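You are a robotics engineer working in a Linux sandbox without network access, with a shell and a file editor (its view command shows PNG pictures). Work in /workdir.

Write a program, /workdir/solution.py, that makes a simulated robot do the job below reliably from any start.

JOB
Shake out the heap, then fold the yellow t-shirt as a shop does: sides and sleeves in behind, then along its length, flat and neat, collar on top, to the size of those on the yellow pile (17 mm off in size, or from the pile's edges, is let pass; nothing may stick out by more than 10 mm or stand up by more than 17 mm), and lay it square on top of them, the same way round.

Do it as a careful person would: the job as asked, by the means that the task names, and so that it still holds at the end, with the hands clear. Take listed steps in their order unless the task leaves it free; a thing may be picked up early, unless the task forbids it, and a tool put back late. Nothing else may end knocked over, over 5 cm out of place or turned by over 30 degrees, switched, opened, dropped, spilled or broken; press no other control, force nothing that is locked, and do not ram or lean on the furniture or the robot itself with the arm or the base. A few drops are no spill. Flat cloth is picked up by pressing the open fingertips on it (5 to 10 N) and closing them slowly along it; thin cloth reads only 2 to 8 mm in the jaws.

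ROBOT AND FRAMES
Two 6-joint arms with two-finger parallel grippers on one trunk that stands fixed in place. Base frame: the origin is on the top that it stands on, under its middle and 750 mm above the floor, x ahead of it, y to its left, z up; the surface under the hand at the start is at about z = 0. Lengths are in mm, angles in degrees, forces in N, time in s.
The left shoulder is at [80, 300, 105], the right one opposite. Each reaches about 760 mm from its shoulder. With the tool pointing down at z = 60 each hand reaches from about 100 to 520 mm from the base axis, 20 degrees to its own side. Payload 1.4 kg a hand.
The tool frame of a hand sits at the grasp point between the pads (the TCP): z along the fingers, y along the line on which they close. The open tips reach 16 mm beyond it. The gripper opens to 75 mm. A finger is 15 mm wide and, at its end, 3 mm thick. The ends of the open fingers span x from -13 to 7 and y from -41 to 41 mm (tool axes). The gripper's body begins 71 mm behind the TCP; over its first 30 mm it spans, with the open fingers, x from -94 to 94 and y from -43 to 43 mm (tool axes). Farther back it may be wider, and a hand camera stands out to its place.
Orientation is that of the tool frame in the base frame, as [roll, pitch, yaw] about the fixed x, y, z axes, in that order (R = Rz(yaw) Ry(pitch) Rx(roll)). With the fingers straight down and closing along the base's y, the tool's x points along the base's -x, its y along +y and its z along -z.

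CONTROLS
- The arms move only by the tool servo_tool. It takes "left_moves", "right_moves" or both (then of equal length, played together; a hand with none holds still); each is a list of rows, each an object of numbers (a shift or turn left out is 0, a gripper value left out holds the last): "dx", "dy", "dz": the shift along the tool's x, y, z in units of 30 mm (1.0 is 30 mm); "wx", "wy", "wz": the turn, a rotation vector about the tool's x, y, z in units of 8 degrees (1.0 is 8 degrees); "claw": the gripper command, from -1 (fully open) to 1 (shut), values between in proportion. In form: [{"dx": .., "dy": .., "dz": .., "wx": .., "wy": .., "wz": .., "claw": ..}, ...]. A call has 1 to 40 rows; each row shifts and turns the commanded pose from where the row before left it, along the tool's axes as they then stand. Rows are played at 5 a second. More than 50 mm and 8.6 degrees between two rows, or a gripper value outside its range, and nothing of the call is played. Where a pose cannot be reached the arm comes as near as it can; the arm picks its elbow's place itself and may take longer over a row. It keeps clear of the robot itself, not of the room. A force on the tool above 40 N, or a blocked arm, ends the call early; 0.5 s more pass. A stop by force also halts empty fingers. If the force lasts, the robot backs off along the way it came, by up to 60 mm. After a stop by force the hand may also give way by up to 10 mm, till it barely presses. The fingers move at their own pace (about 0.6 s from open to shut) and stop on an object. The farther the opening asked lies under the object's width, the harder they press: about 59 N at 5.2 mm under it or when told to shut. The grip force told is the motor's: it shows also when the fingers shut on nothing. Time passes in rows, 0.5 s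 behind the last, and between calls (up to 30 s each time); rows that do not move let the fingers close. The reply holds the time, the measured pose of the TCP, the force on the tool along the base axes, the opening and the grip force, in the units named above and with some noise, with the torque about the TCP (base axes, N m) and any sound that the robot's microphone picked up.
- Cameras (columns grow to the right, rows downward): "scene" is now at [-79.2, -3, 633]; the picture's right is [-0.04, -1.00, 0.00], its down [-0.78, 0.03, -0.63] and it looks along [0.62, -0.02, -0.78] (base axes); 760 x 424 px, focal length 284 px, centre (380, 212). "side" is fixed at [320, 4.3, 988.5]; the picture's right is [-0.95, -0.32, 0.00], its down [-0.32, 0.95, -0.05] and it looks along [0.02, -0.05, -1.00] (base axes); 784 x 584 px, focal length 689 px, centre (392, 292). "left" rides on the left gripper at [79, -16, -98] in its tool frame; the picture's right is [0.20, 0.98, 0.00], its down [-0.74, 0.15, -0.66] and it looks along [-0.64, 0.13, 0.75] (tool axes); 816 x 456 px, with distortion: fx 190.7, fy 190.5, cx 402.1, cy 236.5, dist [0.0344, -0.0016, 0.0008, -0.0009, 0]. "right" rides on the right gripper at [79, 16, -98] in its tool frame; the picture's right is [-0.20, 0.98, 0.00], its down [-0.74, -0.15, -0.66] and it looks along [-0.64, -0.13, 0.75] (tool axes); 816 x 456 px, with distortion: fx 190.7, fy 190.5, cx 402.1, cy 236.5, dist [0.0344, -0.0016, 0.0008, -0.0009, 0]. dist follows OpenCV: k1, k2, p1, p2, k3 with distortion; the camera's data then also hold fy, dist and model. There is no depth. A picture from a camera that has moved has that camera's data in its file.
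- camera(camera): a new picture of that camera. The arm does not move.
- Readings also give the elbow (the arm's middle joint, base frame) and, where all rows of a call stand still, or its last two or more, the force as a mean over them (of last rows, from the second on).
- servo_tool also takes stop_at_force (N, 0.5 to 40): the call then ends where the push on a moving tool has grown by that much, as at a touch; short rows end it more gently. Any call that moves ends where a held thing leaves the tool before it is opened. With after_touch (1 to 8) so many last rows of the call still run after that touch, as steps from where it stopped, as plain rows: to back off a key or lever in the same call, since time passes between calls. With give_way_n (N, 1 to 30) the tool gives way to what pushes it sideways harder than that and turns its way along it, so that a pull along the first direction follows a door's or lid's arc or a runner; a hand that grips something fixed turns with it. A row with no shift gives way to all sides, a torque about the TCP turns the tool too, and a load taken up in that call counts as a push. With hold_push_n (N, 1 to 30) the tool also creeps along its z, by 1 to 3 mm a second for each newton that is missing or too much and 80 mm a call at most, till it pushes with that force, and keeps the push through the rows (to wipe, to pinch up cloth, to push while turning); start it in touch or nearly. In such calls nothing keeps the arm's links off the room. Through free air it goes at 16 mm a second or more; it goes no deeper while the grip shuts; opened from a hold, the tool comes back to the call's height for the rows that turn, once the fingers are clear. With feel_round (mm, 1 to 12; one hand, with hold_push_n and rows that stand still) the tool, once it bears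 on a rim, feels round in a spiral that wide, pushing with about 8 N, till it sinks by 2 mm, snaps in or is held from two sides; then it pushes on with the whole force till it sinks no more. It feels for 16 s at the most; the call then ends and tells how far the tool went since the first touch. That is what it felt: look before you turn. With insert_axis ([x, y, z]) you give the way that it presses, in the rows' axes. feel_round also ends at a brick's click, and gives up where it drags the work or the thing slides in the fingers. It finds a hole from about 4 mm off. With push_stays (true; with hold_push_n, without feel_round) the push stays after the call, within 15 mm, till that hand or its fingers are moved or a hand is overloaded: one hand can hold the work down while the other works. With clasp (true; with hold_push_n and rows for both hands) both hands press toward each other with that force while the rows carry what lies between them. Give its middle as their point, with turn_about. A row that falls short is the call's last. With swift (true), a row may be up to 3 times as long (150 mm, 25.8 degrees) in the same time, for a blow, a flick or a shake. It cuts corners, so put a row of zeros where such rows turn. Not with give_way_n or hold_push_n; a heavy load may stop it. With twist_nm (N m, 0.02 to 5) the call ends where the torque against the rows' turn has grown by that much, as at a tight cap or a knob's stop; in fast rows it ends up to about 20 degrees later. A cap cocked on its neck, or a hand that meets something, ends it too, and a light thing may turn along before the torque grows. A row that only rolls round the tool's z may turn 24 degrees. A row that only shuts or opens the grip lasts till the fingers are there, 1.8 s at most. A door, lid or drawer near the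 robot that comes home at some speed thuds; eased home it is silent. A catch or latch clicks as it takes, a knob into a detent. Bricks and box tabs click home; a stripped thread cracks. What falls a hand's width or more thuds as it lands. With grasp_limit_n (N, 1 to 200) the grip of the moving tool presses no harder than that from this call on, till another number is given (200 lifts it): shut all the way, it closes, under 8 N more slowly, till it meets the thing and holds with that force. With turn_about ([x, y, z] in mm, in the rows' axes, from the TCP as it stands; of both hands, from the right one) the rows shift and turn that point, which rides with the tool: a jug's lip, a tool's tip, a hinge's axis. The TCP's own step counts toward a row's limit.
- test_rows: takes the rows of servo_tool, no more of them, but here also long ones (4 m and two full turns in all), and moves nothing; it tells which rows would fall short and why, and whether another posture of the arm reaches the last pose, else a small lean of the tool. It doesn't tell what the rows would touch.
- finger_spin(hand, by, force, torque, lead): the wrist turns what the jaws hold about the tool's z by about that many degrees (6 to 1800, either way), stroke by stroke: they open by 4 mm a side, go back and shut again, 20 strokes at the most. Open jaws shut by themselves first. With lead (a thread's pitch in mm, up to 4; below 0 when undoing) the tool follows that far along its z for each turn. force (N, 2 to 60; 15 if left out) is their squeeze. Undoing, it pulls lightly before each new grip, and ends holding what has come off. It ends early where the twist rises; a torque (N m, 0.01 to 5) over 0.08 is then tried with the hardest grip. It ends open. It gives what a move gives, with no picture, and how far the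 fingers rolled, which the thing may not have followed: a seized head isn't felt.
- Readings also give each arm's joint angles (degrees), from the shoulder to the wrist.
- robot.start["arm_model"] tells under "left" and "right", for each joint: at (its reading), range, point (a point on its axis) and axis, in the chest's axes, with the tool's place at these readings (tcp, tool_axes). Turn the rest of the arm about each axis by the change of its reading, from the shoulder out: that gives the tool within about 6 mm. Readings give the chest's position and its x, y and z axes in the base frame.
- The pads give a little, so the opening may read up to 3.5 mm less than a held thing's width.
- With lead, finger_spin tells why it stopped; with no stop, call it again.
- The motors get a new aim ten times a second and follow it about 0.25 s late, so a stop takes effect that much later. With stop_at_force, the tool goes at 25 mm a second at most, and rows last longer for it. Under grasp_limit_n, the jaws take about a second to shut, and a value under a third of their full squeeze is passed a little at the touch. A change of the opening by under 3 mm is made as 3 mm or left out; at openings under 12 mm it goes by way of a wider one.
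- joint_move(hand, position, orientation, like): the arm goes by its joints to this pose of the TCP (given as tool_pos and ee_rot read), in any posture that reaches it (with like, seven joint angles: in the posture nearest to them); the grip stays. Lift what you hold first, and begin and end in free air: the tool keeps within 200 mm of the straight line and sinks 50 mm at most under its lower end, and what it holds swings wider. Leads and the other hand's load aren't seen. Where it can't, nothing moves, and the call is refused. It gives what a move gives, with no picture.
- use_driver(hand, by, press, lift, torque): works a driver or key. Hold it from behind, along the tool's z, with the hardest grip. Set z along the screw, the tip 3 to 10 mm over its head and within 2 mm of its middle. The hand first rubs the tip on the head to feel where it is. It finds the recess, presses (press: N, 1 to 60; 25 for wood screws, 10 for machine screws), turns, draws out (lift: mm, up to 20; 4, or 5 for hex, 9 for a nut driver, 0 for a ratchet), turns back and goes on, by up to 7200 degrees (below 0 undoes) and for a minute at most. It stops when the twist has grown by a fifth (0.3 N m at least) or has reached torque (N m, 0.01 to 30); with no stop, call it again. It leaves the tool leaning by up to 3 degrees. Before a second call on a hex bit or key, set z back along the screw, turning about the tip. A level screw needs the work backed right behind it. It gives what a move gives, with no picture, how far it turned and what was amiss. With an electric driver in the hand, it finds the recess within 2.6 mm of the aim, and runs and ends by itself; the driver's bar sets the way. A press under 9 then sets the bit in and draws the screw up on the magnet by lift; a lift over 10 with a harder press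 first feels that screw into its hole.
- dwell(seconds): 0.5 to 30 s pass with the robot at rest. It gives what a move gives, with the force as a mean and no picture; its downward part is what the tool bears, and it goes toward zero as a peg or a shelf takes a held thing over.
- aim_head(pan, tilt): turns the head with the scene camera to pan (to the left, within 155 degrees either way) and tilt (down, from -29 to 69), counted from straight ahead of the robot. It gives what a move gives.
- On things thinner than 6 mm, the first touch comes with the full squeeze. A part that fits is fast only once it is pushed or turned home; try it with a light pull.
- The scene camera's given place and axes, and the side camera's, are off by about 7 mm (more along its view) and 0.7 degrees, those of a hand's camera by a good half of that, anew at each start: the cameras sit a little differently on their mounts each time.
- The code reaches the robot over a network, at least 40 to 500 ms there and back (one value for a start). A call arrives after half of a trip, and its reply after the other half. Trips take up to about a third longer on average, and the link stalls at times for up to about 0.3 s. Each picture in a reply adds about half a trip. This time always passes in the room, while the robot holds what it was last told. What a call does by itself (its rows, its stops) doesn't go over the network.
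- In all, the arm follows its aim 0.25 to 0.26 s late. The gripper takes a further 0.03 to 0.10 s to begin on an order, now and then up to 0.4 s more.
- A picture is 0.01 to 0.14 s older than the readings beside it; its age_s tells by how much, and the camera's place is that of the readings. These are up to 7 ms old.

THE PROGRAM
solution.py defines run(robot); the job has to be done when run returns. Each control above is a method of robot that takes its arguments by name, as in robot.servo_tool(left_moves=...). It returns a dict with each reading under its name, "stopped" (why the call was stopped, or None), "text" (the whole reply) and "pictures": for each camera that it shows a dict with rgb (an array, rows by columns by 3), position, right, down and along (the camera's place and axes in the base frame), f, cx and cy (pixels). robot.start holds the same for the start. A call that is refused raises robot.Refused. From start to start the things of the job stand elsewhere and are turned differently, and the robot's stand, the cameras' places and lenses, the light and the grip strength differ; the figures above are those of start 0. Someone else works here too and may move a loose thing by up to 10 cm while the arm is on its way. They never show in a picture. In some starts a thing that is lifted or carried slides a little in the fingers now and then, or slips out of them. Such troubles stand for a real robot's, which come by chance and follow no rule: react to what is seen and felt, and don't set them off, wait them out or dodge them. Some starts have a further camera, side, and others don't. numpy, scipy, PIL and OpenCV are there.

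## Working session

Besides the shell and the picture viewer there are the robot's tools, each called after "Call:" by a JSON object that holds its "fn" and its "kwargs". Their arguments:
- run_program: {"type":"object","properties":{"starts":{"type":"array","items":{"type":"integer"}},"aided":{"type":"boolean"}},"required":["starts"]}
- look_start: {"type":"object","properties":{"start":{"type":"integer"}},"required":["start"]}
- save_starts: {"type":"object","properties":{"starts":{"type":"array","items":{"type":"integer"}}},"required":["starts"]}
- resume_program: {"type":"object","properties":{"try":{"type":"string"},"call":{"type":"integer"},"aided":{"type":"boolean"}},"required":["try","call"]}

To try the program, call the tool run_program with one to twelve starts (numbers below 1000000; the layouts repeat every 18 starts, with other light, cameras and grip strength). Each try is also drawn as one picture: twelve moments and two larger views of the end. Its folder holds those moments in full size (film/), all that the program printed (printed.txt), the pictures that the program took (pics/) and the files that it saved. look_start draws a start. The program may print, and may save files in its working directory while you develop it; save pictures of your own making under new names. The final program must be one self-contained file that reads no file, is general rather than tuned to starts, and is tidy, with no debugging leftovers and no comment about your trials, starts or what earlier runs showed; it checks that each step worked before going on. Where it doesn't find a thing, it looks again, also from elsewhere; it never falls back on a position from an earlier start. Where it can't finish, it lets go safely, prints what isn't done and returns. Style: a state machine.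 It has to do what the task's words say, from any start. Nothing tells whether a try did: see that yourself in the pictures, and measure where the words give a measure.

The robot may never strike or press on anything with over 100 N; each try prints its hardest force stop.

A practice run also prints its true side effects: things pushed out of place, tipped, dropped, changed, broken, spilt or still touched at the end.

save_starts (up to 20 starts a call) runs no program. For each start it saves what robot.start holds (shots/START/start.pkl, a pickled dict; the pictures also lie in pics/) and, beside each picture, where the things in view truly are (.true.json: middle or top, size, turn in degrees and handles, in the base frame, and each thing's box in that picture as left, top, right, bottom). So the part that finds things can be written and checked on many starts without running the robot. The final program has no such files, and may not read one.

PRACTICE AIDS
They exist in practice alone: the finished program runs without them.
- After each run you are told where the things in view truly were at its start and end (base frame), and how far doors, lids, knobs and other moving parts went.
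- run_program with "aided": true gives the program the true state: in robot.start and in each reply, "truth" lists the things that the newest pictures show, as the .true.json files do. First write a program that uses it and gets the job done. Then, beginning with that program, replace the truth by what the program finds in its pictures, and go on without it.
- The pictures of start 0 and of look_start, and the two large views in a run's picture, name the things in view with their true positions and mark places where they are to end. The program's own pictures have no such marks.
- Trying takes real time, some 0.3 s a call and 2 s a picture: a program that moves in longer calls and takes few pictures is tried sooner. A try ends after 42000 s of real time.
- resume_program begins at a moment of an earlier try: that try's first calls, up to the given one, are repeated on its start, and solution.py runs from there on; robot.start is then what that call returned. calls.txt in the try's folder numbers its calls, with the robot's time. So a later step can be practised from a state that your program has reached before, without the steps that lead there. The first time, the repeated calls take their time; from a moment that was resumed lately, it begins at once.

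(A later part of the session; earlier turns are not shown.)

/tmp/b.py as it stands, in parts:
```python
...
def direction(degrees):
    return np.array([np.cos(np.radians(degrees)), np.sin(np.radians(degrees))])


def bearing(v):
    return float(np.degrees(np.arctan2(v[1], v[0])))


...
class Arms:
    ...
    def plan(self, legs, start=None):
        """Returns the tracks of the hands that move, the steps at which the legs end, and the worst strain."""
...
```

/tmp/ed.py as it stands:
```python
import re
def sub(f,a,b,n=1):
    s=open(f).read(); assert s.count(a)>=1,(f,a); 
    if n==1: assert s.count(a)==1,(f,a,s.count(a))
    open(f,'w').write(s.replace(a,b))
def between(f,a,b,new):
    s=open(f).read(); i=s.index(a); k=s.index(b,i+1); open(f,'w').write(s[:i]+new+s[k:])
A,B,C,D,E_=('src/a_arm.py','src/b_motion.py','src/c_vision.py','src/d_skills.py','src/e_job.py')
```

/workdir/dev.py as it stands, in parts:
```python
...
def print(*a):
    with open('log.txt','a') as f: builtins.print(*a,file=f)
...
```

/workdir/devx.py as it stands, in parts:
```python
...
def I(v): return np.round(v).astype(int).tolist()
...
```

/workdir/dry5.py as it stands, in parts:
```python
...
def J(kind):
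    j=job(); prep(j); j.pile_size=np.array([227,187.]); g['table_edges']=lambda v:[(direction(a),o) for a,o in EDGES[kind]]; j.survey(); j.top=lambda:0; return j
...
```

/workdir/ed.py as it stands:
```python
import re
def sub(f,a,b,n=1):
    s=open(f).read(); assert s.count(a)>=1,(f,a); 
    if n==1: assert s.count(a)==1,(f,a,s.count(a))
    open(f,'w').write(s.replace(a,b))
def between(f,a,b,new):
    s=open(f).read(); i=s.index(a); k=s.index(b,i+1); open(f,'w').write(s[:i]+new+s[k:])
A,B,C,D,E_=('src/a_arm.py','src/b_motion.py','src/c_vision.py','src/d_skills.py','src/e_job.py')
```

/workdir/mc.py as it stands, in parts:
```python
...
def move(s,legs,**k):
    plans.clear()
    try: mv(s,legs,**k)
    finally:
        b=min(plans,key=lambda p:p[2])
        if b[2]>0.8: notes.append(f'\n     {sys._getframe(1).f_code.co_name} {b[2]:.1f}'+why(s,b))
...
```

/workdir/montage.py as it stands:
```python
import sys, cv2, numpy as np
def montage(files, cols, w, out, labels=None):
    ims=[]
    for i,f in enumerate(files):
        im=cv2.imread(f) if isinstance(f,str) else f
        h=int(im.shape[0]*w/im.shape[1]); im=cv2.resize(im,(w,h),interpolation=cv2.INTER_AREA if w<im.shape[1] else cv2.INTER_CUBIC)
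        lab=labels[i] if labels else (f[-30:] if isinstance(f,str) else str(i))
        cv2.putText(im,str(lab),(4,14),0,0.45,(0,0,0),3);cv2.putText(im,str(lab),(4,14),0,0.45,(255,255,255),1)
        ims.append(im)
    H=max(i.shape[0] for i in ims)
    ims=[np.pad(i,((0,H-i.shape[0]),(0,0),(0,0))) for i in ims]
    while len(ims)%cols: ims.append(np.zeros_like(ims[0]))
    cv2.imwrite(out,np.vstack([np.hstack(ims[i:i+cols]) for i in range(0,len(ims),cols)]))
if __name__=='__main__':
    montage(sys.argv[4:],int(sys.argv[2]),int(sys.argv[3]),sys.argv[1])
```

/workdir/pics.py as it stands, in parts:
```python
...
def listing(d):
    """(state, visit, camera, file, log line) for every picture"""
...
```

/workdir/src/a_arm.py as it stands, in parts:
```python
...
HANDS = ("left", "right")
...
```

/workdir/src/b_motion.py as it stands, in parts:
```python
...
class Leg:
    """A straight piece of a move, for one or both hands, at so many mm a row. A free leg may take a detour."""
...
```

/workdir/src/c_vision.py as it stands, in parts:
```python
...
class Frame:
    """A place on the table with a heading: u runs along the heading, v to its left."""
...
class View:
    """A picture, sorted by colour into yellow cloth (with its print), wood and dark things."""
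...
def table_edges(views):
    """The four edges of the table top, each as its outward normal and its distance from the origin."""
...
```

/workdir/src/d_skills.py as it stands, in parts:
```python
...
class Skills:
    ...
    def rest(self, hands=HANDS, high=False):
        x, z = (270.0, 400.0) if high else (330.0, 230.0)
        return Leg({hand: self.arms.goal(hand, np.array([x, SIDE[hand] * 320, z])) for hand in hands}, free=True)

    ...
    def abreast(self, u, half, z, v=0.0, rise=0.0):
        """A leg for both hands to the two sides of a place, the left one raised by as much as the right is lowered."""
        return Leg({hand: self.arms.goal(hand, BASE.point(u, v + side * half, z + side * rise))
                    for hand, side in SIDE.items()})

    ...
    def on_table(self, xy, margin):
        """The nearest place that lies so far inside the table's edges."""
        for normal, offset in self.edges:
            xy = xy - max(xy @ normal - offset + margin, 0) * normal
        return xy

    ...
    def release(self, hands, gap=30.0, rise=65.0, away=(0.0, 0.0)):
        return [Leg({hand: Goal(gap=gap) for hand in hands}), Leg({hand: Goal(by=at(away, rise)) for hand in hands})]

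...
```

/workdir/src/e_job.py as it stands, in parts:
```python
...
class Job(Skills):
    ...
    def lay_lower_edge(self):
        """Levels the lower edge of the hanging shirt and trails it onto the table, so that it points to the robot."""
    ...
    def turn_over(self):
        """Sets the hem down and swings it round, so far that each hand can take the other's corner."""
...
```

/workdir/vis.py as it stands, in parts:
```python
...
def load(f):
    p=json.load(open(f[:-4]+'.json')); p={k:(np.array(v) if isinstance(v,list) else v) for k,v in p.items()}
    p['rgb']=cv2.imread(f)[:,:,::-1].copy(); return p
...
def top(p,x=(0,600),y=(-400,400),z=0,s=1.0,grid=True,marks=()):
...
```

View /workdir/v/a.png

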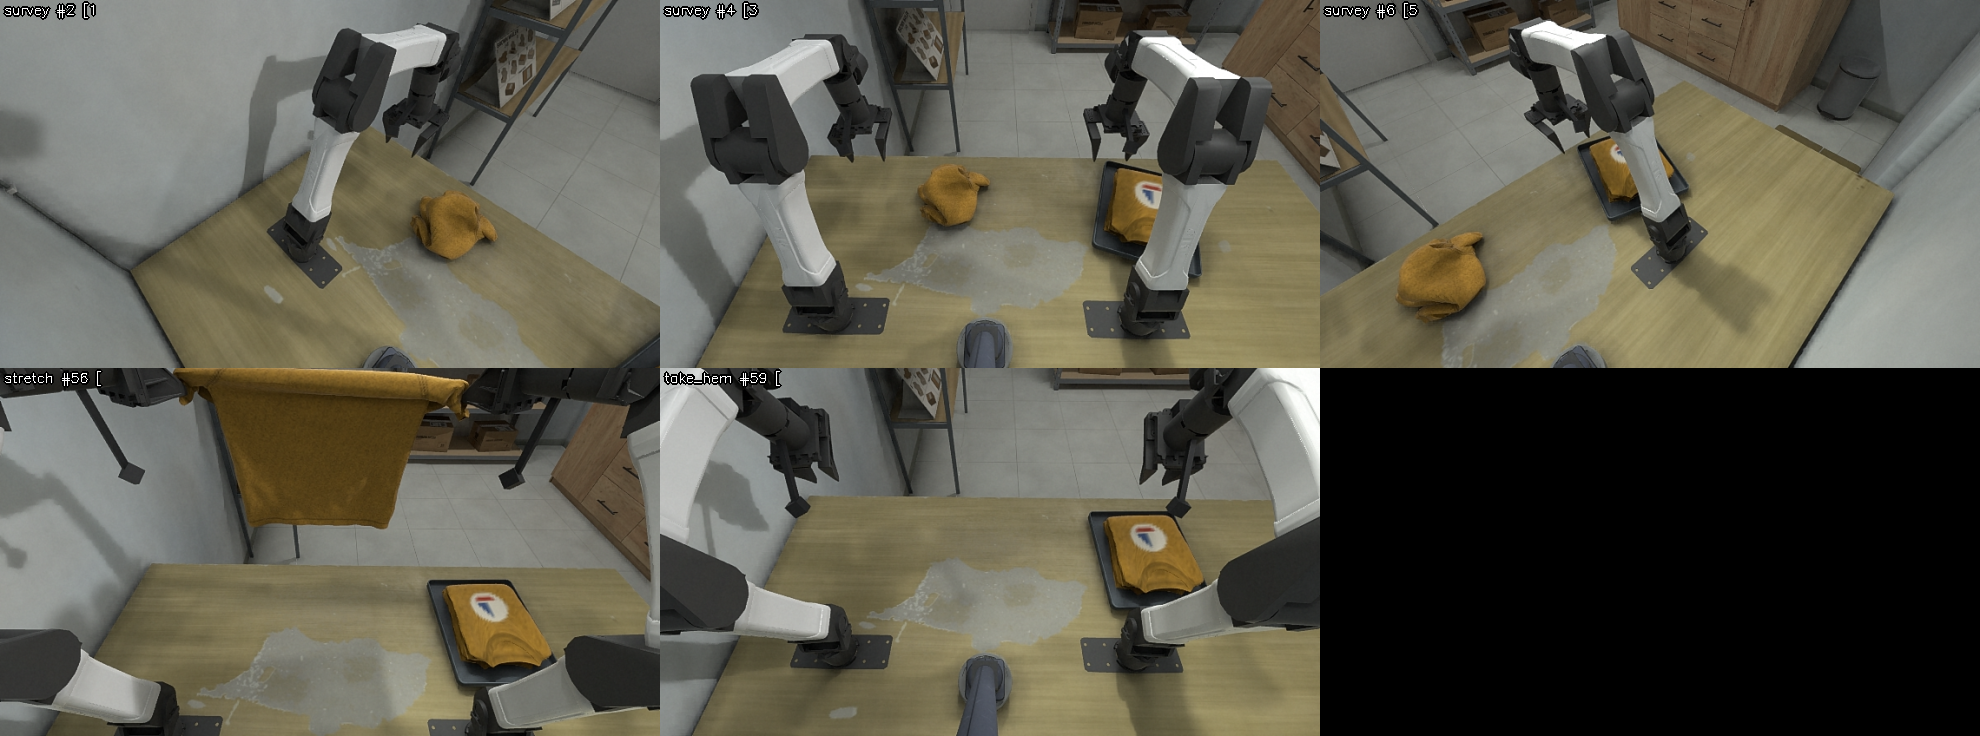

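View /workdir/runs/069_start236/film.png

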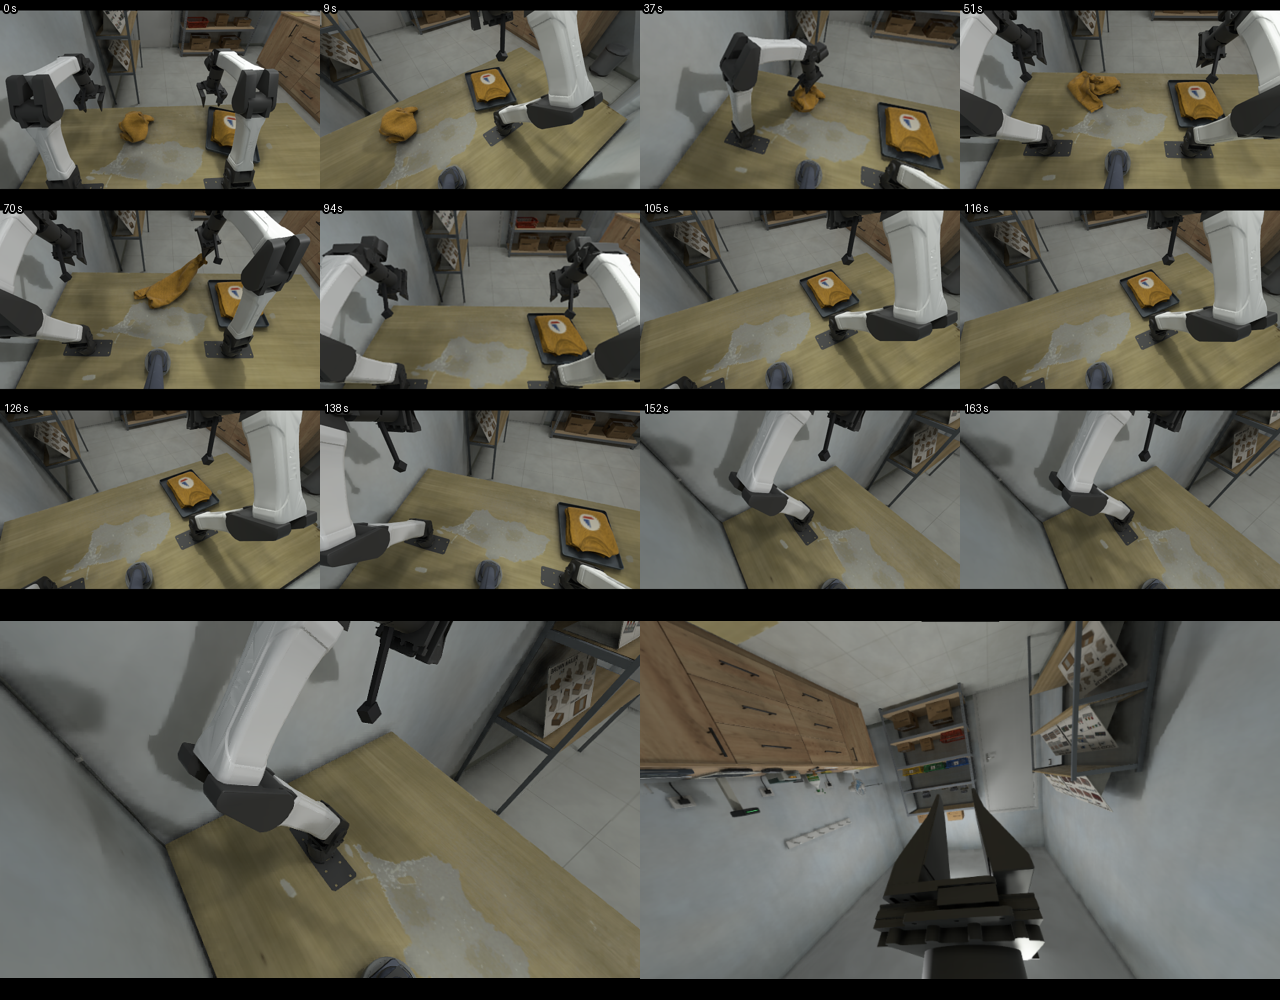

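```bash
cd /workdir && cat pics.py vis.py | head -70; cat > /tmp/edges.py <<'E'
import sys,glob; sys.path.insert(0,'/workdir')
from pics import *
for d in sorted(glob.glob('runs/069_*')+glob.glob('runs/067_*')):
    fs=[f for f in sorted(glob.glob(d+'/pics/*_scene.png')) if '000_' not in f][:3]
    e=table_edges([View(load(f)) for f in fs]); s=int(d.split('start')[1])
    print(s,s%18,[(round(bearing(n)),round(o)) for n,o in e])
E
python /tmp/edges.py | sort -k2 -n
```

```text
"""pictures of a run by state: usage pics.py RUN STATE CAMERA which(last/first/all) [starts] [max]"""
import sys,glob,re,cv2,numpy as np
from montage import montage
from vis import load,top
def listing(d):
    """(state, visit, camera, file, log line) for every picture"""
    txt=open(d+'/log.txt').read()
    files={c:sorted(glob.glob(d+f'/pics/*_{c}.png')) for c in ('scene','side','left','right')}
    files={c:f[max(len(f)-txt.count('] camera '+c),0):] for c,f in files.items()}
    out=[]; state=None; visit=0
    for l in open(d+'/log.txt'):
        m=re.match(r'= (\w+) t=',l)
        if m: state=m[1]; visit+=1
        m=re.search(r'\] camera (\w+)',l)
        if m and files[m[1]]: out.append((state,visit,m[1],files[m[1]].pop(0),l))
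    return out
def dirs(run): return sorted(glob.glob(f'runs/{run}_*'),key=lambda s:int(s.split('start')[-1].split('_')[0]))
import numpy as np, cv2, json, glob
def load(f):
    p=json.load(open(f[:-4]+'.json')); p={k:(np.array(v) if isinstance(v,list) else v) for k,v in p.items()}
    p['rgb']=cv2.imread(f)[:,:,::-1].copy(); return p
def project(p,P):
    d=np.asarray(P,float)-p['position']; z=d@p['along']; z=np.where(z>1,z,np.nan)
    x=d@p['right']/z; y=d@p['down']/z
    if 'dist' in p:
        k1,k2,p1,p2,k3=p['dist']; r2=x*x+y*y; s=1+k1*r2+k2*r2*r2
        s=np.where(r2<9,s,np.nan)
        x,y=x*s+2*p1*x*y+p2*(r2+2*x*x), y*s+p1*(r2+2*y*y)+2*p2*x*y
    return np.stack([p['cx']+p['f']*x,p['cy']+p.get('fy',p['f'])*y],-1)
def top(p,x=(0,600),y=(-400,400),z=0,s=1.0,grid=True,marks=()):
    X,Y=np.meshgrid(np.arange(x[1],x[0],-s),np.arange(y[1],y[0],-s),indexing='ij')
    uv=np.nan_to_num(project(p,np.stack([X,Y,np.full_like(X,z,dtype=float)],-1)),nan=-100).astype(np.float32)
    im=cv2.remap(p['rgb'][:,:,::-1],uv[...,0],uv[...,1],cv2.INTER_CUBIC)
    if grid:
        for gx in range(int(np.ceil(x[0]/100))*100,x[1]+1,100):
            for gy in range(int(np.ceil(y[0]/100))*100,y[1]+1,100):
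                cv2.drawMarker(im,(int((y[1]-gy)/s),int((x[1]-gx)/s)),(255,255,255) if gy else (255,255,0),0,7)
    for m in marks: cv2.circle(im,(int((y[1]-m[1])/s),int((x[1]-m[0])/s)),3,(255,0,255),-1)
    return imTraceback (most recent call last):
  File "/tmp/edges.py", line 5, in <module>
    e=table_edges([View(load(f)) for f in fs]); s=int(d.split('start')[1])
      ^^^^^^^^^^^
NameError: name 'table_edges' is not defined
```

```bash
cd /workdir && cat > /tmp/lay.py <<'E'
import sys,glob; sys.path.insert(0,'/workdir')
from pics import *
ims=[];lab=[]
for d in sorted(glob.glob('runs/069_*')+glob.glob('runs/067_*')):
    A=listing(d); L=open(d+'/log.txt').read().split('\n')
    for i,l in enumerate(L):
        if l.startswith('= lay_lower_edge'):
            c=[m for m in L[i:i+8] if 'camera scene' in m]
            if not c: continue
            n=c[0].split()[0]
            e=[e for e in A if e[4].split()[0]==n]
            if e: ims.append(np.clip(top(load(e[0][3]),(120,620),(-280,280),4,1.0)*1.2,0,255).astype(np.uint8)); lab.append(d[-3:]+' '+str(int(d[-3:])%18)+' '+L[i+1][-3:])
print(len(ims))
montage(ims,7,280,'v/a.png',lab)
E
python /tmp/lay.py
```

```text
33
```

View /workdir/v/a.png

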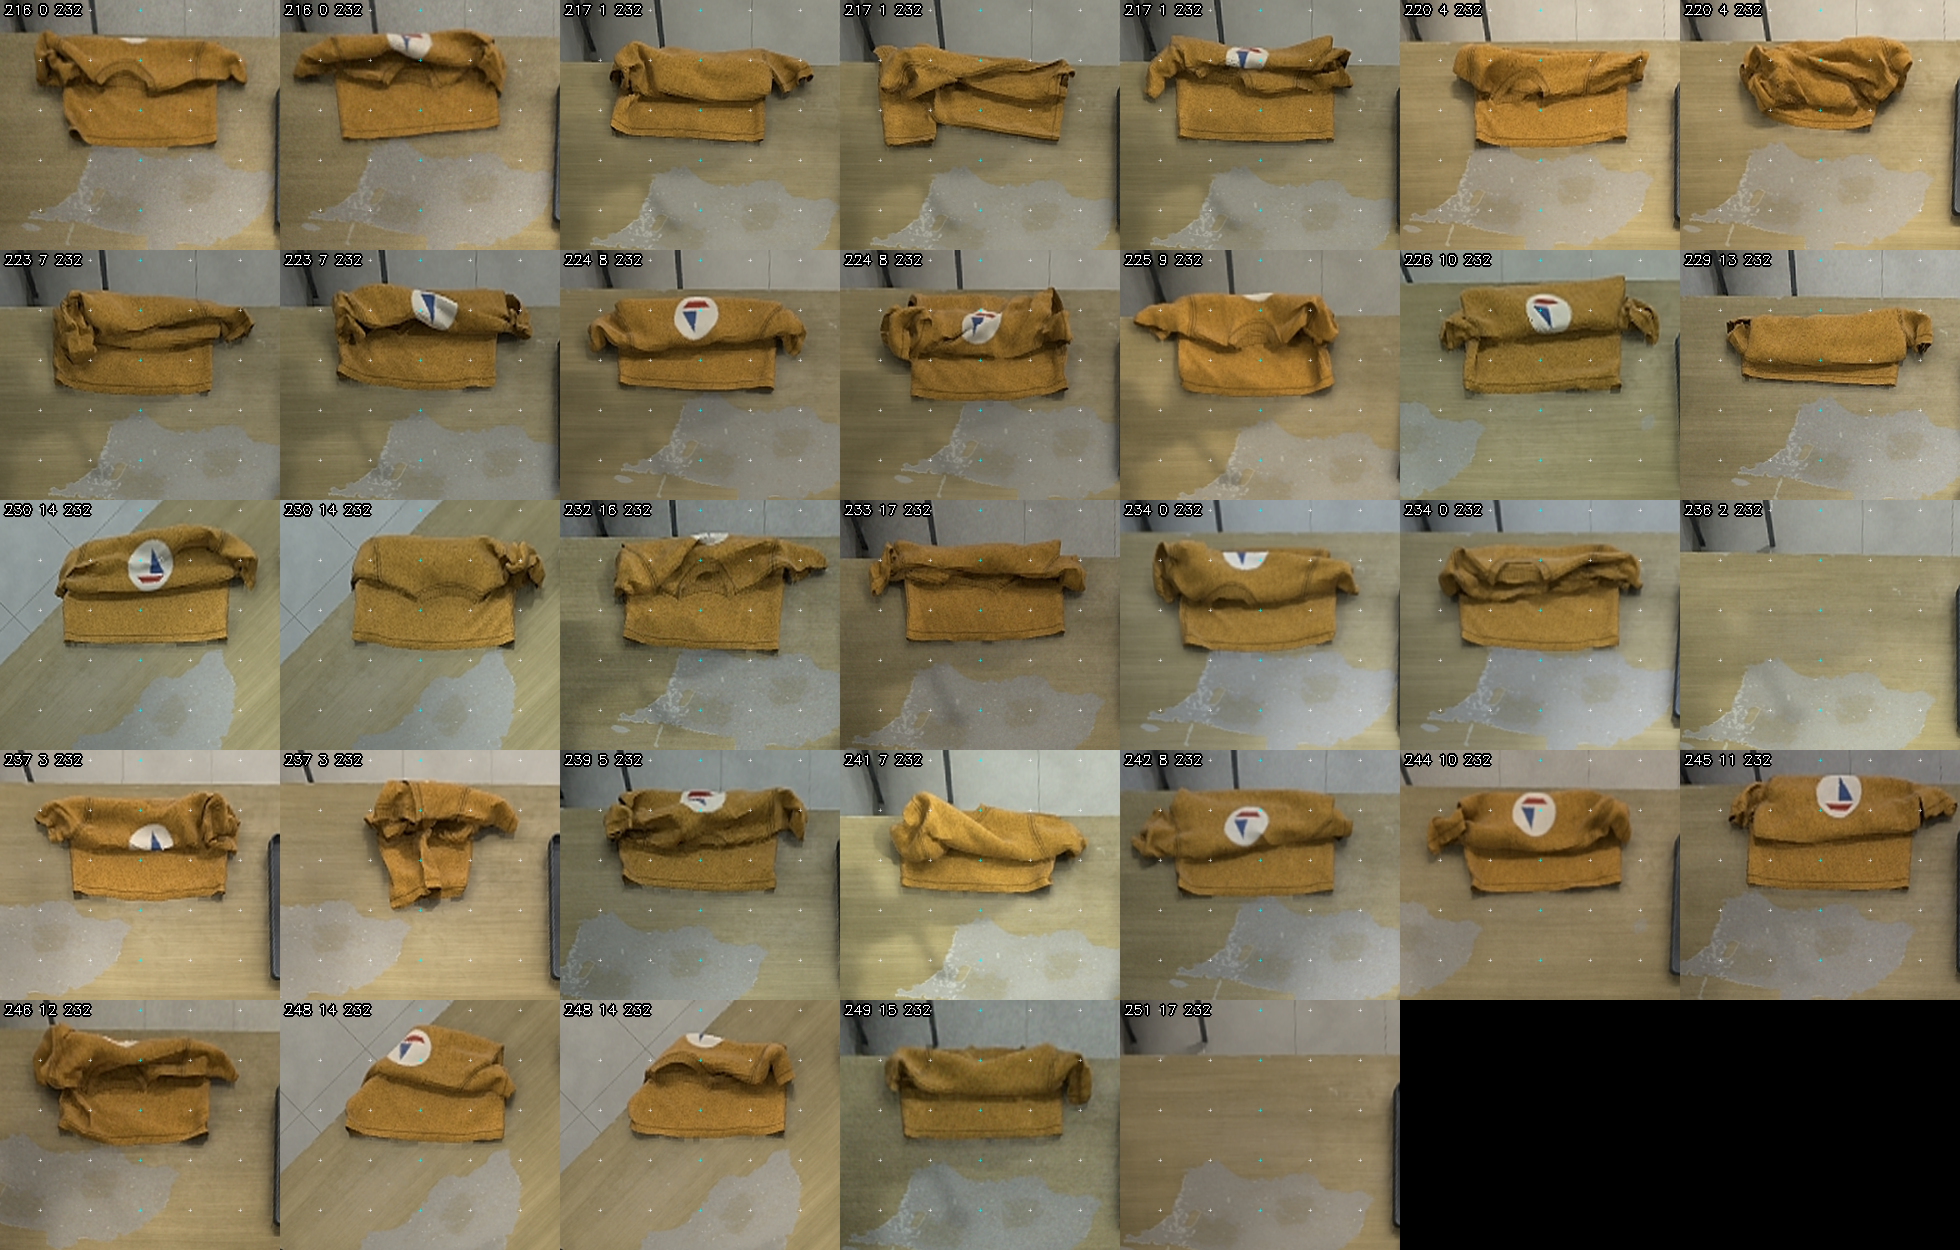

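```bash
cd /workdir && cat > /tmp/edges.py <<'E'
import sys,glob; sys.path.insert(0,'/workdir')
exec(open('/workdir/devx.py').read())
from pics import *
for d in sorted(glob.glob('runs/069_*')+glob.glob('runs/067_*')):
    fs=[f for f in sorted(glob.glob(d+'/pics/*_scene.png')) if '000_' not in f][:3]
    e=table_edges([View(load(f)) for f in fs]); s=int(d.split('start')[1])
    print(s,s%18,[(round(bearing(n)),round(o)) for n,o in e])
E
python /tmp/edges.py | sort -k2 -n
cat > /tmp/near.py <<'E'
import sys,os; os.chdir('/workdir'); sys.argv=['x']; sys.path.insert(0,'/workdir')
exec(open('/workdir/dry5.py').read().split("for kind in sys")[0])
for half,tilt,dep in ((240,0,215),(222,2,240),(225,4,260),(190,6,300),(150,0,420),(165,30,390),(183,-16,321)):
    j=J('plain'); j.arms.move([j.abreast(400,half,490)])
    h,rise=(half-14)*direction(-tilt); depth=min(0.8*dep+82,420); o=[]
    for near in (150,170,190,210,232):
        w=[j.abreast(u,h,depth+z,0,rise) for u,z in ((near+20,75),(near,28),(near+100,-18))]
        t,e,s=j.arms.plan(w); o.append((near,round(s,1),I(t['left'][e[1],3:6])))
    print(half,tilt,dep,o)
E
OMP_NUM_THREADS=1 python /tmp/near.py
```

```text
216 0 [(1, 565), (91, 487), (-179, 200), (-89, 890)]
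234 0 [(0, 559), (90, 487), (180, 205), (-90, 894)]
217 1 [(0, 505), (90, 481), (180, 253), (-90, 888)]
236 2 [(0, 523), (90, 547), (180, 247), (-90, 853)]
237 3 [(0, 557), (90, 785), (180, 205), (-90, 593)]
220 4 [(0, 541), (90, 517), (180, 193), (-90, 865)]
239 5 [(0, 505), (90, 623), (180, 247), (-90, 751)]
222 6 [(-1, 578), (89, 488), (179, 191), (-91, 896)]
223 7 [(1, 518), (91, 445), (-179, 255), (-89, 895)]
241 7 [(0, 491), (90, 427), (180, 247), (-90, 894)]
224 8 [(-1, 551), (89, 420), (179, 204), (-91, 893)]
242 8 [(0, 547), (90, 427), (180, 215), (-90, 894)]
225 9 [(0, 493), (90, 421), (180, 259), (-90, 894)]
226 10 [(0, 565), (90, 869), (180, 203), (-90, 731)]
244 10 [(0, 553), (90, 877), (180, 197), (-90, 709)]
245 11 [(0, 553), (90, 575), (180, 211), (-90, 863)]
246 12 [(0, 565), (90, 691), (180, 193), (-90, 695)]
229 13 [(-1, 536), (89, 421), (179, 190), (-91, 893)]
230 14 [(-45, 895), (45, 406), (135, 436), (-135, 367)]
248 14 [(-45, 895), (45, 406), (135, 409), (-135, 371)]
249 15 [(-1, 503), (89, 524), (179, 251), (-91, 856)]
232 16 [(0, 551), (90, 421), (180, 205), (-90, 894)]
233 17 [(0, 515), (90, 515), (180, 259), (-90, 865)]
251 17 [(1, 512), (91, 535), (-179, 247), (-89, 850)]
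240 0 215 [(150, 1.1, [33, -27, -23]), (170, 0.6, [35, -24, -10]), (190, 0.1, [37, -21, -6]), (210, 0.0, [38, -19, -6]), (232, 0.0, [34, -15, -17])]
222 2 240 [(150, 0.9, [31, -32, -16]), (170, 0.4, [34, -29, -8]), (190, 0.0, [37, -26, -3]), (210, 0.0, [37, -23, -2]), (232, 0.1, [35, -19, -14])]
225 4 260 [(150, 0.9, [33, -33, -21]), (170, 0.5, [36, -29, -13]), (190, 0.1, [38, -26, -3]), (210, 0.0, [40, -24, -3]), (232, 0.1, [37, -19, -13])]
190 6 300 [(150, 0.4, [31, -43, -8]), (170, 0.1, [35, -39, -1]), (190, 0.1, [38, -36, 4]), (210, 0.1, [39, -33, 8]), (232, 0.1, [38, -28, 2])]
150 0 420 [(150, 3.3, [66, -121, -13]), (170, 2.8, [75, -112, -8]), (190, 2.8, [98, -124, -4]), (210, 1.6, [42, -45, 0]), (232, 1.2, [45, -43, 0])]
165 30 390 [(150, 2.0, [19, -36, -14]), (170, 1.4, [22, -34, -9]), (190, 1.0, [26, -33, -4]), (210, 0.5, [28, -31, 0]), (232, 0.3, [33, -32, 1])]
183 -16 321 [(150, 3.7, [35, -54, -25]), (170, 0.0, [40, -51, -11]), (190, 0.0, [44, -47, -7]), (210, 0.0, [50, -45, -3]), (232, 0.0, [47, -37, -3])]
```

```bash
cd /workdir && python - <<'E'
exec(open('/workdir/ed.py').read())
between(E_,"    def lay_lower_edge(self):","    def turn_over(self):",'''    def lay_lower_edge(self):
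        """Levels the lower edge of the hanging shirt and trails it onto the table, so that it points to the robot.

        The rest of the shirt sinks in a loop beyond the hands, which has to stay on the table too."""
        drape, loop = self.drape, np.array([[520.0, 150.0], [520.0, -150.0]])
        half, rise = (self.half_span - 14) * direction(-np.clip(drape.tilt, -30, 30))
        far, aside = sum(self.on_table(end, 25) - end for end in loop) + [430, 0]
        v, depth = aside + np.clip(-drape.middle, -50, 50), min(0.8 * drape.depth + 82, 420)
        for near in np.arange(max(far - 218, 190), 310, 22):
            way_down = [self.abreast(near + share * (far - near), half, depth + z, v, rise)
                        for share, z in ((0.1, 75), (0.0, 28), (0.46, -18), (1.0, -55), (1.02, -125))]
            if self.arms.plan(way_down[:3])[2] < 0.4:
                break
        log('=   lay from', near, far)
        self.arms.move(way_down[:2] + [Leg({}, rows=3)] + way_down[2:] + [self.abreast(far - 5, min(half, 165), 58, v)]
                       + self.release(HANDS, 40, 80) + [self.rest()])
        self.hem = Frame((far - 130, aside))
        return self.take_hem

''')
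E
grep -h -E "stacked|=   top|bundle|=   strip" runs/069*/log.txt /dev/null -H | sed 's/runs.069_start//; s/.log.txt//' | cut -c1-200; python /tmp/cs2.py 069
```

```text
234:=   strip [438, 81, -1] [122, 3] [[74, -73], [81, -81], [90, -88], [97, -92]]
234:=   strip [432, 82, -2] [121, 2] [[75, -70], [82, -85], [94, -86], [105, -86]]
234:=   strip [432, 82, -3] [121, 4] [[74, -70], [82, -84], [95, -85], [107, -83]]
234:=   bundle [210, 185, 185] [370, -17] misfit [-13, -2] bulge 3
234:=   top (83.0, [72, 71, 75, 51])
234:=   top (78.0, [67, 65, 54, 50])
234:=   stacked bare [220, 179] print [-21, 21] over [16, -4, 2, 4, 1, -1, 2, 3, 14] bulge 6
234:=   strip [442, 75, 3] [109, -15] [[66, -66], [77, -77], [84, -81], [97, -86]]
239:=   strip [397, 79, -3] [123, 18] [[73, -71], [79, -81], [83, -81], [93, -77]]
239:=   bundle [206, 172, 175] [385, 4] misfit [-14, -9] bulge 11
239:=   top (84.0, [58, 63, 55, 68])
239:=   top (81.0, [60, 53, 59, 59])
239:=   stacked bare [226, 181] print [-9, 8] over [11, -13, 9, -5, 1, -2, -4, 7, 11] bulge 14
241:=   strip [393, 82, -5] [120, 14] [[76, -76], [82, -83], [88, -85], [93, -85]]
241:=   strip [398, 82, -5] [116, 13] [[74, -78], [83, -83], [89, -83], [95, -83]]
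241:=   strip [404, 82, -3] [112, 9] [[76, -77], [83, -82], [85, -87], [89, -91]]
241:=   bundle [212, 180, 178] [367, -11] misfit [-4, -1] bulge 3
241:=   top (82.0, [48, 52, 69, 62])
241:=   top (76.0, [43, 47, 61, 54])
241:=   stacked bare [225, 181] print [-30, -1] over [9, -9, 6, 6, -1, -5, 4, 4, 7] bulge 6
242:=   strip [433, 84, 3] [105, -9] [[83, -78], [86, -87], [86, -87], [88, -95]]
242:=   bundle [205, 179, 181] [368, -2] misfit [-18, -7] bulge 3
242:=   top (83.0, [60, 68, 69, 61])
242:=   top (77.0, [57, 56, 59, 61])
242:=   stacked bare [223, 182] print [-2, -3] over [3, -13, 11, 3, 6, 9, -8, 8, 1] bulge 5
244:=   strip [427, 72, 8] [140, -6] [[69, -69], [73, -73], [73, -73], [79, -73]]
244:=   bundle [209, 152, 192] [403, 30] misfit [-17, -20] bulge 3
244:=   top (84.0, [59, 70, 70, 53])
244:=   top (79.0, [64, 61, 55, 58])
244:=   stacked bare [230, 186] print [6, 11] over [-2, -7, -6, -12, 7, 8, -11, -8, -5] bulge 3
245:=   strip [442, 75, 6] [119, -23] [[73, -70], [75, -77], [78, -76], [76, -77]]
245:=   bundle [217, 160, 183] [399, 3] misfit [-12, -15] bulge 3
245:=   top (85.0, [55, 50, 57, 62])
245:=   top (80.0, [58, 46, 53, 52])
248:=   strip [434, 85, 19] [138, -125] [[83, -86], [85, -85], [87, -88], [90, -92]]
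248:=   strip [434, 85, 19] [134, -128] [[81, -85], [85, -84], [87, -87], [94, -89]]
248:=   bundle [214, 177, 203] [394, -48] misfit [-6, -12] bulge 11
249:=   strip [401, 81, 0] [134, -5] [[79, -74], [76, -82], [91, -82], [102, -82]]
249:=   bundle [210, 182, 181] [405, 6] misfit [-15, 3] bulge 4
249:=   top (87.0, [55, 60, 69, 59])
249:=   top (78.0, [55, 48, 60, 58])
249:=   stacked bare [220, 176] print [-6, -6] over [-9, -7, 13, 8, 5, -2, -11, 14, -10] bulge 3
```

View /workdir/v/a.png

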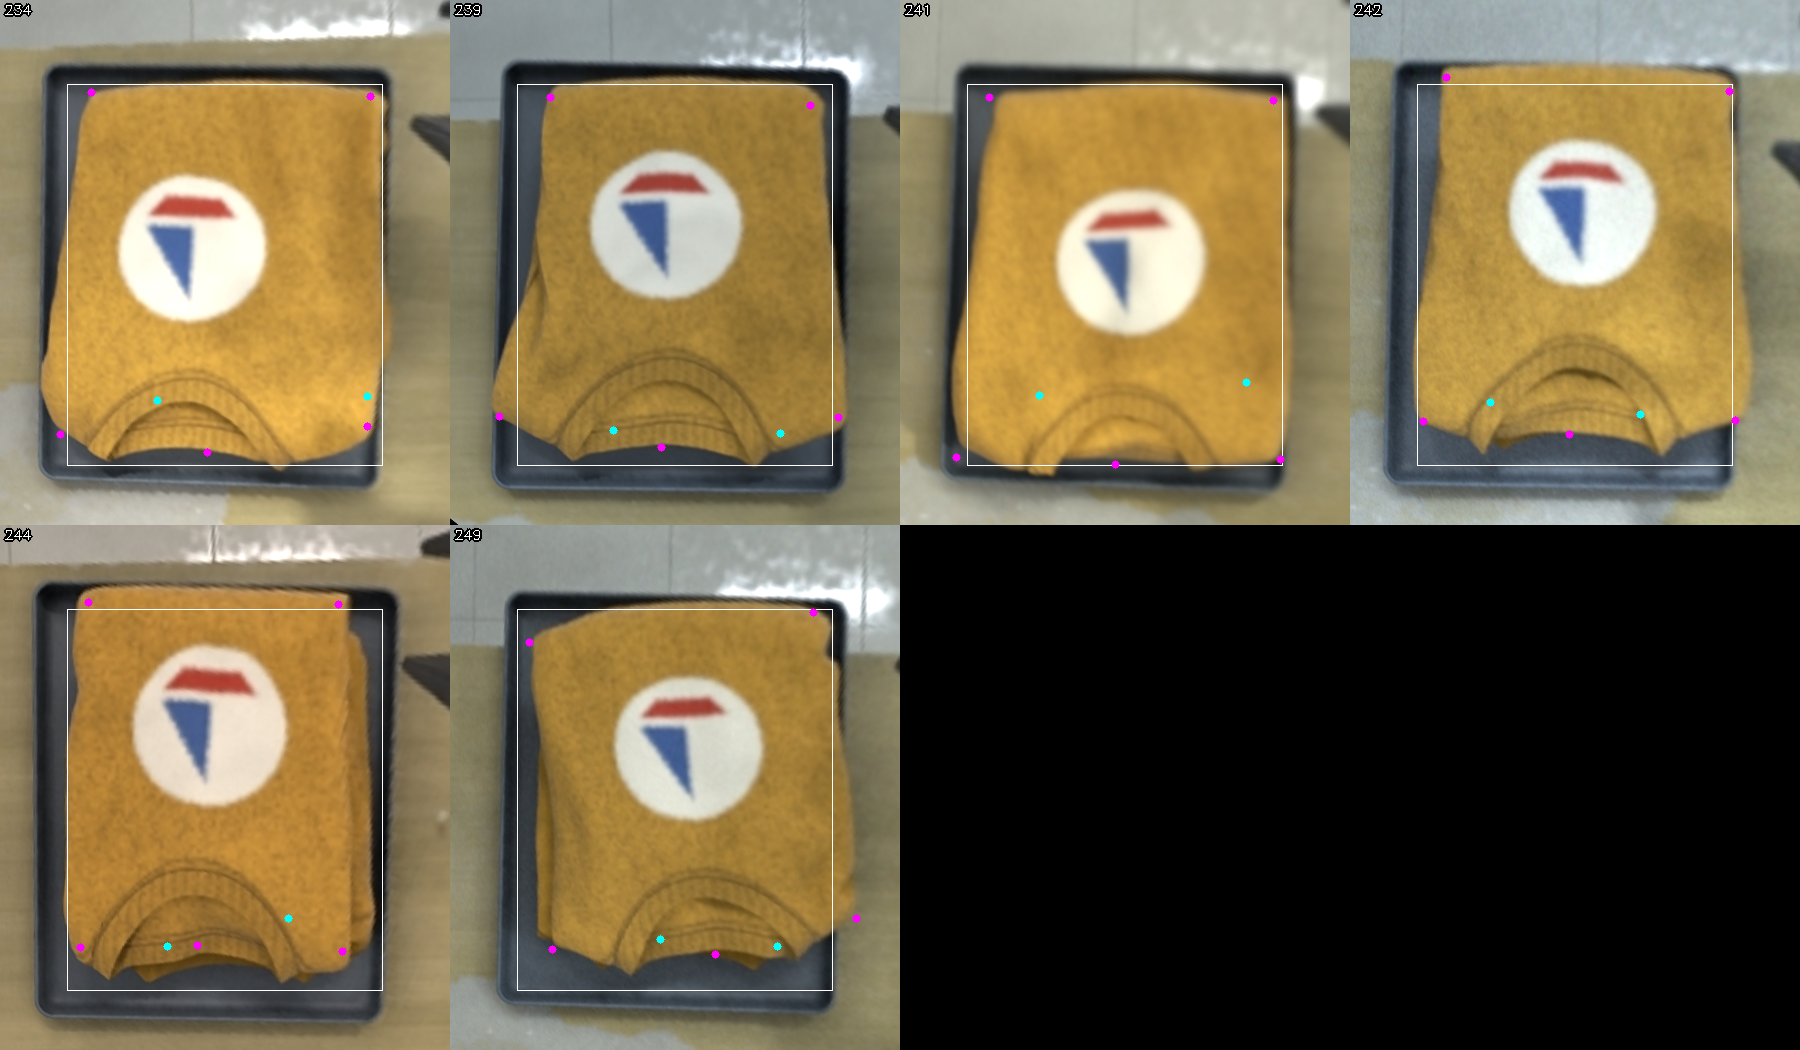

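```bash
cd /workdir && for s in 234 239 241 242 244 245 249; do echo $s; grep -A7 "^= check_stack" runs/069_start$s/log.txt | grep TRUTH | cut -c1-700; done; cat /tmp/cs2.py
```

```text
234
    TRUTH {"name": "yellow t-shirt", "centre": [400.0, -269.0, 57.0], "corners": [[297.0, -349.0, 67.0], [495.0, -358.0, 65.0], [503.0, -191.0, 54.0], [299.0, -165.0, 50.0]], "top_z": 78.0, "own_corners": [[315.0, -350.0, 49.0], [317.0, -224.0, 47.0], [339.0, -293.0, 63.0], [354.0, -248.0, 53.0]], "lies_open": 0.29, "neck": [285.0, -253.0, 47.0]}
    TRUTH {"name": "folded yellow t-shirt", "centre": [391.0, -267.0, 35.0], "size": [189.0, 229.0, 21.0], "yaw": 88.0, "tilt": 0, "foot_top_z": [25.0, 46.0]}
    TRUTH {"name": "folded yellow t-shirt", "centre": [390.0, -259.0, 14.0], "size": [189.0, 229.0, 21.0], "yaw": 87.0, "tilt": 0, "foot_top_z": [2.0, 26.0]}
    TRUTH {"name": "stock tray", "centre": [391.0, -261.0, 11.0], "size": [230.0, 280.0, 22.0], "yaw": 87.0, "tilt": 0, "foot_top_z": [0.0, 22.0]}
239
    TRUTH {"name": "yellow t-shirt", "centre": [402.0, -226.0, 57.0], "corners": [[307.0, -321.0, 60.0], [495.0, -311.0, 53.0], [505.0, -155.0, 59.0], [315.0, -118.0, 59.0]], "top_z": 81.0, "own_corners": [[299.0, -286.0, 52.0], [304.0, -186.0, 50.0], [336.0, -267.0, 59.0], [348.0, -182.0, 59.0]], "lies_open": 0.27, "neck": [293.0, -214.0, 47.0]}
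    TRUTH {"name": "folded yellow t-shirt", "centre": [396.0, -226.0, 35.0], "size": [189.0, 229.0, 21.0], "yaw": 88.0, "tilt": 0, "foot_top_z": [25.0, 46.0]}
    TRUTH {"name": "folded yellow t-shirt", "centre": [395.0, -218.0, 14.0], "size": [189.0, 229.0, 21.0], "yaw": 86.0, "tilt": 0, "foot_top_z": [2.0, 26.0]}
    TRUTH {"name": "stock tray", "centre": [394.0, -221.0, 11.0], "size": [230.0, 280.0, 22.0], "yaw": 88.0, "tilt": 0, "foot_top_z": [0.0, 22.0]}
241
    TRUTH {"name": "yellow t-shirt", "centre": [393.0, -254.0, 57.0], "corners": [[282.0, -155.0, 43.0], [284.0, -349.0, 47.0], [499.0, -341.0, 61.0], [498.0, -171.0, 54.0]], "top_z": 76.0, "own_corners": [[330.0, -328.0, 51.0], [320.0, -204.0, 52.0], [320.0, -283.0, 59.0], [324.0, -291.0, 51.0]], "lies_open": 0.29, "neck": [279.0, -250.0, 44.0]}
    TRUTH {"name": "folded yellow t-shirt", "centre": [393.0, -254.0, 35.0], "size": [189.0, 229.0, 21.0], "yaw": 91.0, "tilt": 0, "foot_top_z": [25.0, 46.0]}
    TRUTH {"name": "folded yellow t-shirt", "centre": [392.0, -248.0, 14.0], "size": [189.0, 229.0, 21.0], "yaw": 89.0, "tilt": 0, "foot_top_z": [2.0, 26.0]}
    TRUTH {"name": "stock tray", "centre": [393.0, -249.0, 11.0], "size": [230.0, 280.0, 22.0], "yaw": 90.0, "tilt": 0, "foot_top_z": [0.0, 22.0]}
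242
    TRUTH {"name": "yellow t-shirt", "centre": [423.0, -257.0, 57.0], "corners": [[316.0, -167.0, 57.0], [323.0, -354.0, 56.0], [520.0, -344.0, 59.0], [523.0, -174.0, 61.0]], "top_z": 77.0, "own_corners": [[325.0, -297.0, 50.0], [329.0, -207.0, 53.0], [355.0, -270.0, 56.0], [375.0, -218.0, 60.0]], "lies_open": 0.28, "neck": [311.0, -255.0, 47.0]}
    TRUTH {"name": "folded yellow t-shirt", "centre": [407.0, -255.0, 35.0], "size": [189.0, 229.0, 21.0], "yaw": 92.0, "tilt": 0, "foot_top_z": [25.0, 46.0]}
    TRUTH {"name": "folded yellow t-shirt", "centre": [404.0, -251.0, 14.0], "size": [189.0, 229.0, 21.0], "yaw": 91.0, "tilt": 0, "foot_top_z": [2.0, 26.0]}
    TRUTH {"name": "stock tray", "centre": [407.0, -246.0, 11.0], "size": [230.0, 280.0, 22.0], "yaw": 91.0, "tilt": 0, "foot_top_z": [0.0, 22.0]}
244
    TRUTH {"name": "yellow t-shirt", "centre": [410.0, -223.0, 58.0], "corners": [[301.0, -298.0, 64.0], [509.0, -299.0, 61.0], [513.0, -149.0, 55.0], [306.0, -141.0, 58.0]], "top_z": 79.0, "own_corners": [[321.0, -266.0, 60.0], [306.0, -193.0, 50.0], [385.0, -156.0, 57.0], [347.0, -252.0, 60.0]], "lies_open": 0.25, "neck": [306.0, -211.0, 48.0]}
    TRUTH {"name": "folded yellow t-shirt", "centre": [393.0, -229.0, 35.0], "size": [189.0, 229.0, 21.0], "yaw": 89.0, "tilt": 0, "foot_top_z": [25.0, 46.0]}
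    TRUTH {"name": "folded yellow t-shirt", "centre": [392.0, -221.0, 14.0], "size": [189.0, 229.0, 21.0], "yaw": 87.0, "tilt": 0, "foot_top_z": [2.0, 26.0]}
    TRUTH {"name": "stock tray", "centre": [393.0, -222.0, 11.0], "size": [230.0, 280.0, 22.0], "yaw": 88.0, "tilt": 0, "foot_top_z": [0.0, 22.0]}
245
    TRUTH {"name": "yellow t-shirt", "centre": [404.0, -231.0, 58.0], "corners": [[279.0, -159.0, 58.0], [298.0, -314.0, 46.0], [502.0, -304.0, 53.0], [503.0, -153.0, 52.0]], "top_z": 80.0, "own_corners": [[319.0, -260.0, 53.0], [304.0, -176.0, 50.0], [382.0, -280.0, 60.0], [340.0, -260.0, 70.0]], "lies_open": 0.25, "neck": [288.0, -214.0, 47.0]}
    TRUTH {"name": "folded yellow t-shirt", "centre": [394.0, -227.0, 35.0], "size": [189.0, 229.0, 21.0], "yaw": 88.0, "tilt": 0, "foot_top_z": [25.0, 46.0]}
    TRUTH {"name": "folded yellow t-shirt", "centre": [392.0, -220.0, 14.0], "size": [189.0, 229.0, 21.0], "yaw": 87.0, "tilt": 0, "foot_top_z": [2.0, 26.0]}
    TRUTH {"name": "stock tray", "centre": [392.0, -223.0, 11.0], "size": [230.0, 280.0, 22.0], "yaw": 87.0, "tilt": 0, "foot_top_z": [0.0, 22.0]}
249
    TRUTH {"name": "yellow t-shirt", "centre": [412.0, -227.0, 59.0], "corners": [[306.0, -145.0, 55.0], [328.0, -327.0, 48.0], [511.0, -298.0, 60.0], [490.0, -128.0, 58.0]], "top_z": 78.0, "own_corners": [[310.0, -280.0, 54.0], [313.0, -210.0, 51.0], [376.0, -273.0, 69.0], [366.0, -201.0, 67.0]], "lies_open": 0.26, "neck": [305.0, -243.0, 50.0]}
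    TRUTH {"name": "folded yellow t-shirt", "centre": [397.0, -217.0, 35.0], "size": [189.0, 229.0, 21.0], "yaw": 91.0, "tilt": 0, "foot_top_z": [25.0, 46.0]}
    TRUTH {"name": "folded yellow t-shirt", "centre": [395.0, -211.0, 14.0], "size": [189.0, 229.0, 21.0], "yaw": 89.0, "tilt": 0, "foot_top_z": [2.0, 26.0]}
    TRUTH {"name": "stock tray", "centre": [395.0, -213.0, 11.0], "size": [230.0, 280.0, 22.0], "yaw": 90.0, "tilt": 0, "foot_top_z": [0.0, 22.0]}
import sys; sys.path.insert(0,'/workdir')
from pics import *
import json
for _f in sorted(glob.glob('/workdir/src/[a-c]_*.py')): exec(open(_f).read())
ims=[];lab=[]
for d in dirs(sys.argv[1]):
    n=d.split('start')[-1]
    if len(sys.argv)>2 and n not in sys.argv[2].split(','): continue
    A=listing(d); f=lambda st,c:[e for e in A if e[0]==st and e[2]==c]
    L=open(d+'/log.txt').read().split('\n'); idx=[k for k,l in enumerate(L) if l.startswith('= check_stack')]
    for i,e in zip(idx,f('check_stack','right')):
        T=[json.loads(x.split('TRUTH ')[1]) for x in L[i:i+7] if 'TRUTH' in x]
        s=T[0]; p=max([t for t in T if t['name'].startswith('folded')],key=lambda t:t['centre'][2]); tp=Frame(p['centre'],p['yaw']-90)
        vb=View(load([b for b in f('sight_pile','right') if b[1]<e[1]][-1][3])); v=View(load(e[3]))
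        fr=Folded(vb,tp,(PILE_TOP-13,)).frame
        g=raster((-150,165),(-135,135),0.6)[::-1,::-1]
        px=lambda uv:(int((135-uv[1])/.6),int((165-uv[0])/.6))
        P=raised(fr.place(g),PILE_TOP+12); im=np.clip(np.stack([v.sample(v.picture['rgb'][...,k],P) for k in (2,1,0)],-1)*1.25,0,255).astype(np.uint8).copy()
        cv2.rectangle(im,px((114.5,94.5)),px((-114.5,-94.5)),(255,255,255),1)
        for q in list(tp.local(np.array(s['corners'])))+[tp.local(np.array(s['neck']))]: cv2.circle(im,px(q),4,(255,0,255),-1)
        for q in list(tp.local(np.array(s['own_corners'])))[:2]: cv2.circle(im,px(q),4,(255,255,0),-1)
        ims.append(im); lab.append(n)
montage(ims,4,450,'v/a.png',lab)
```

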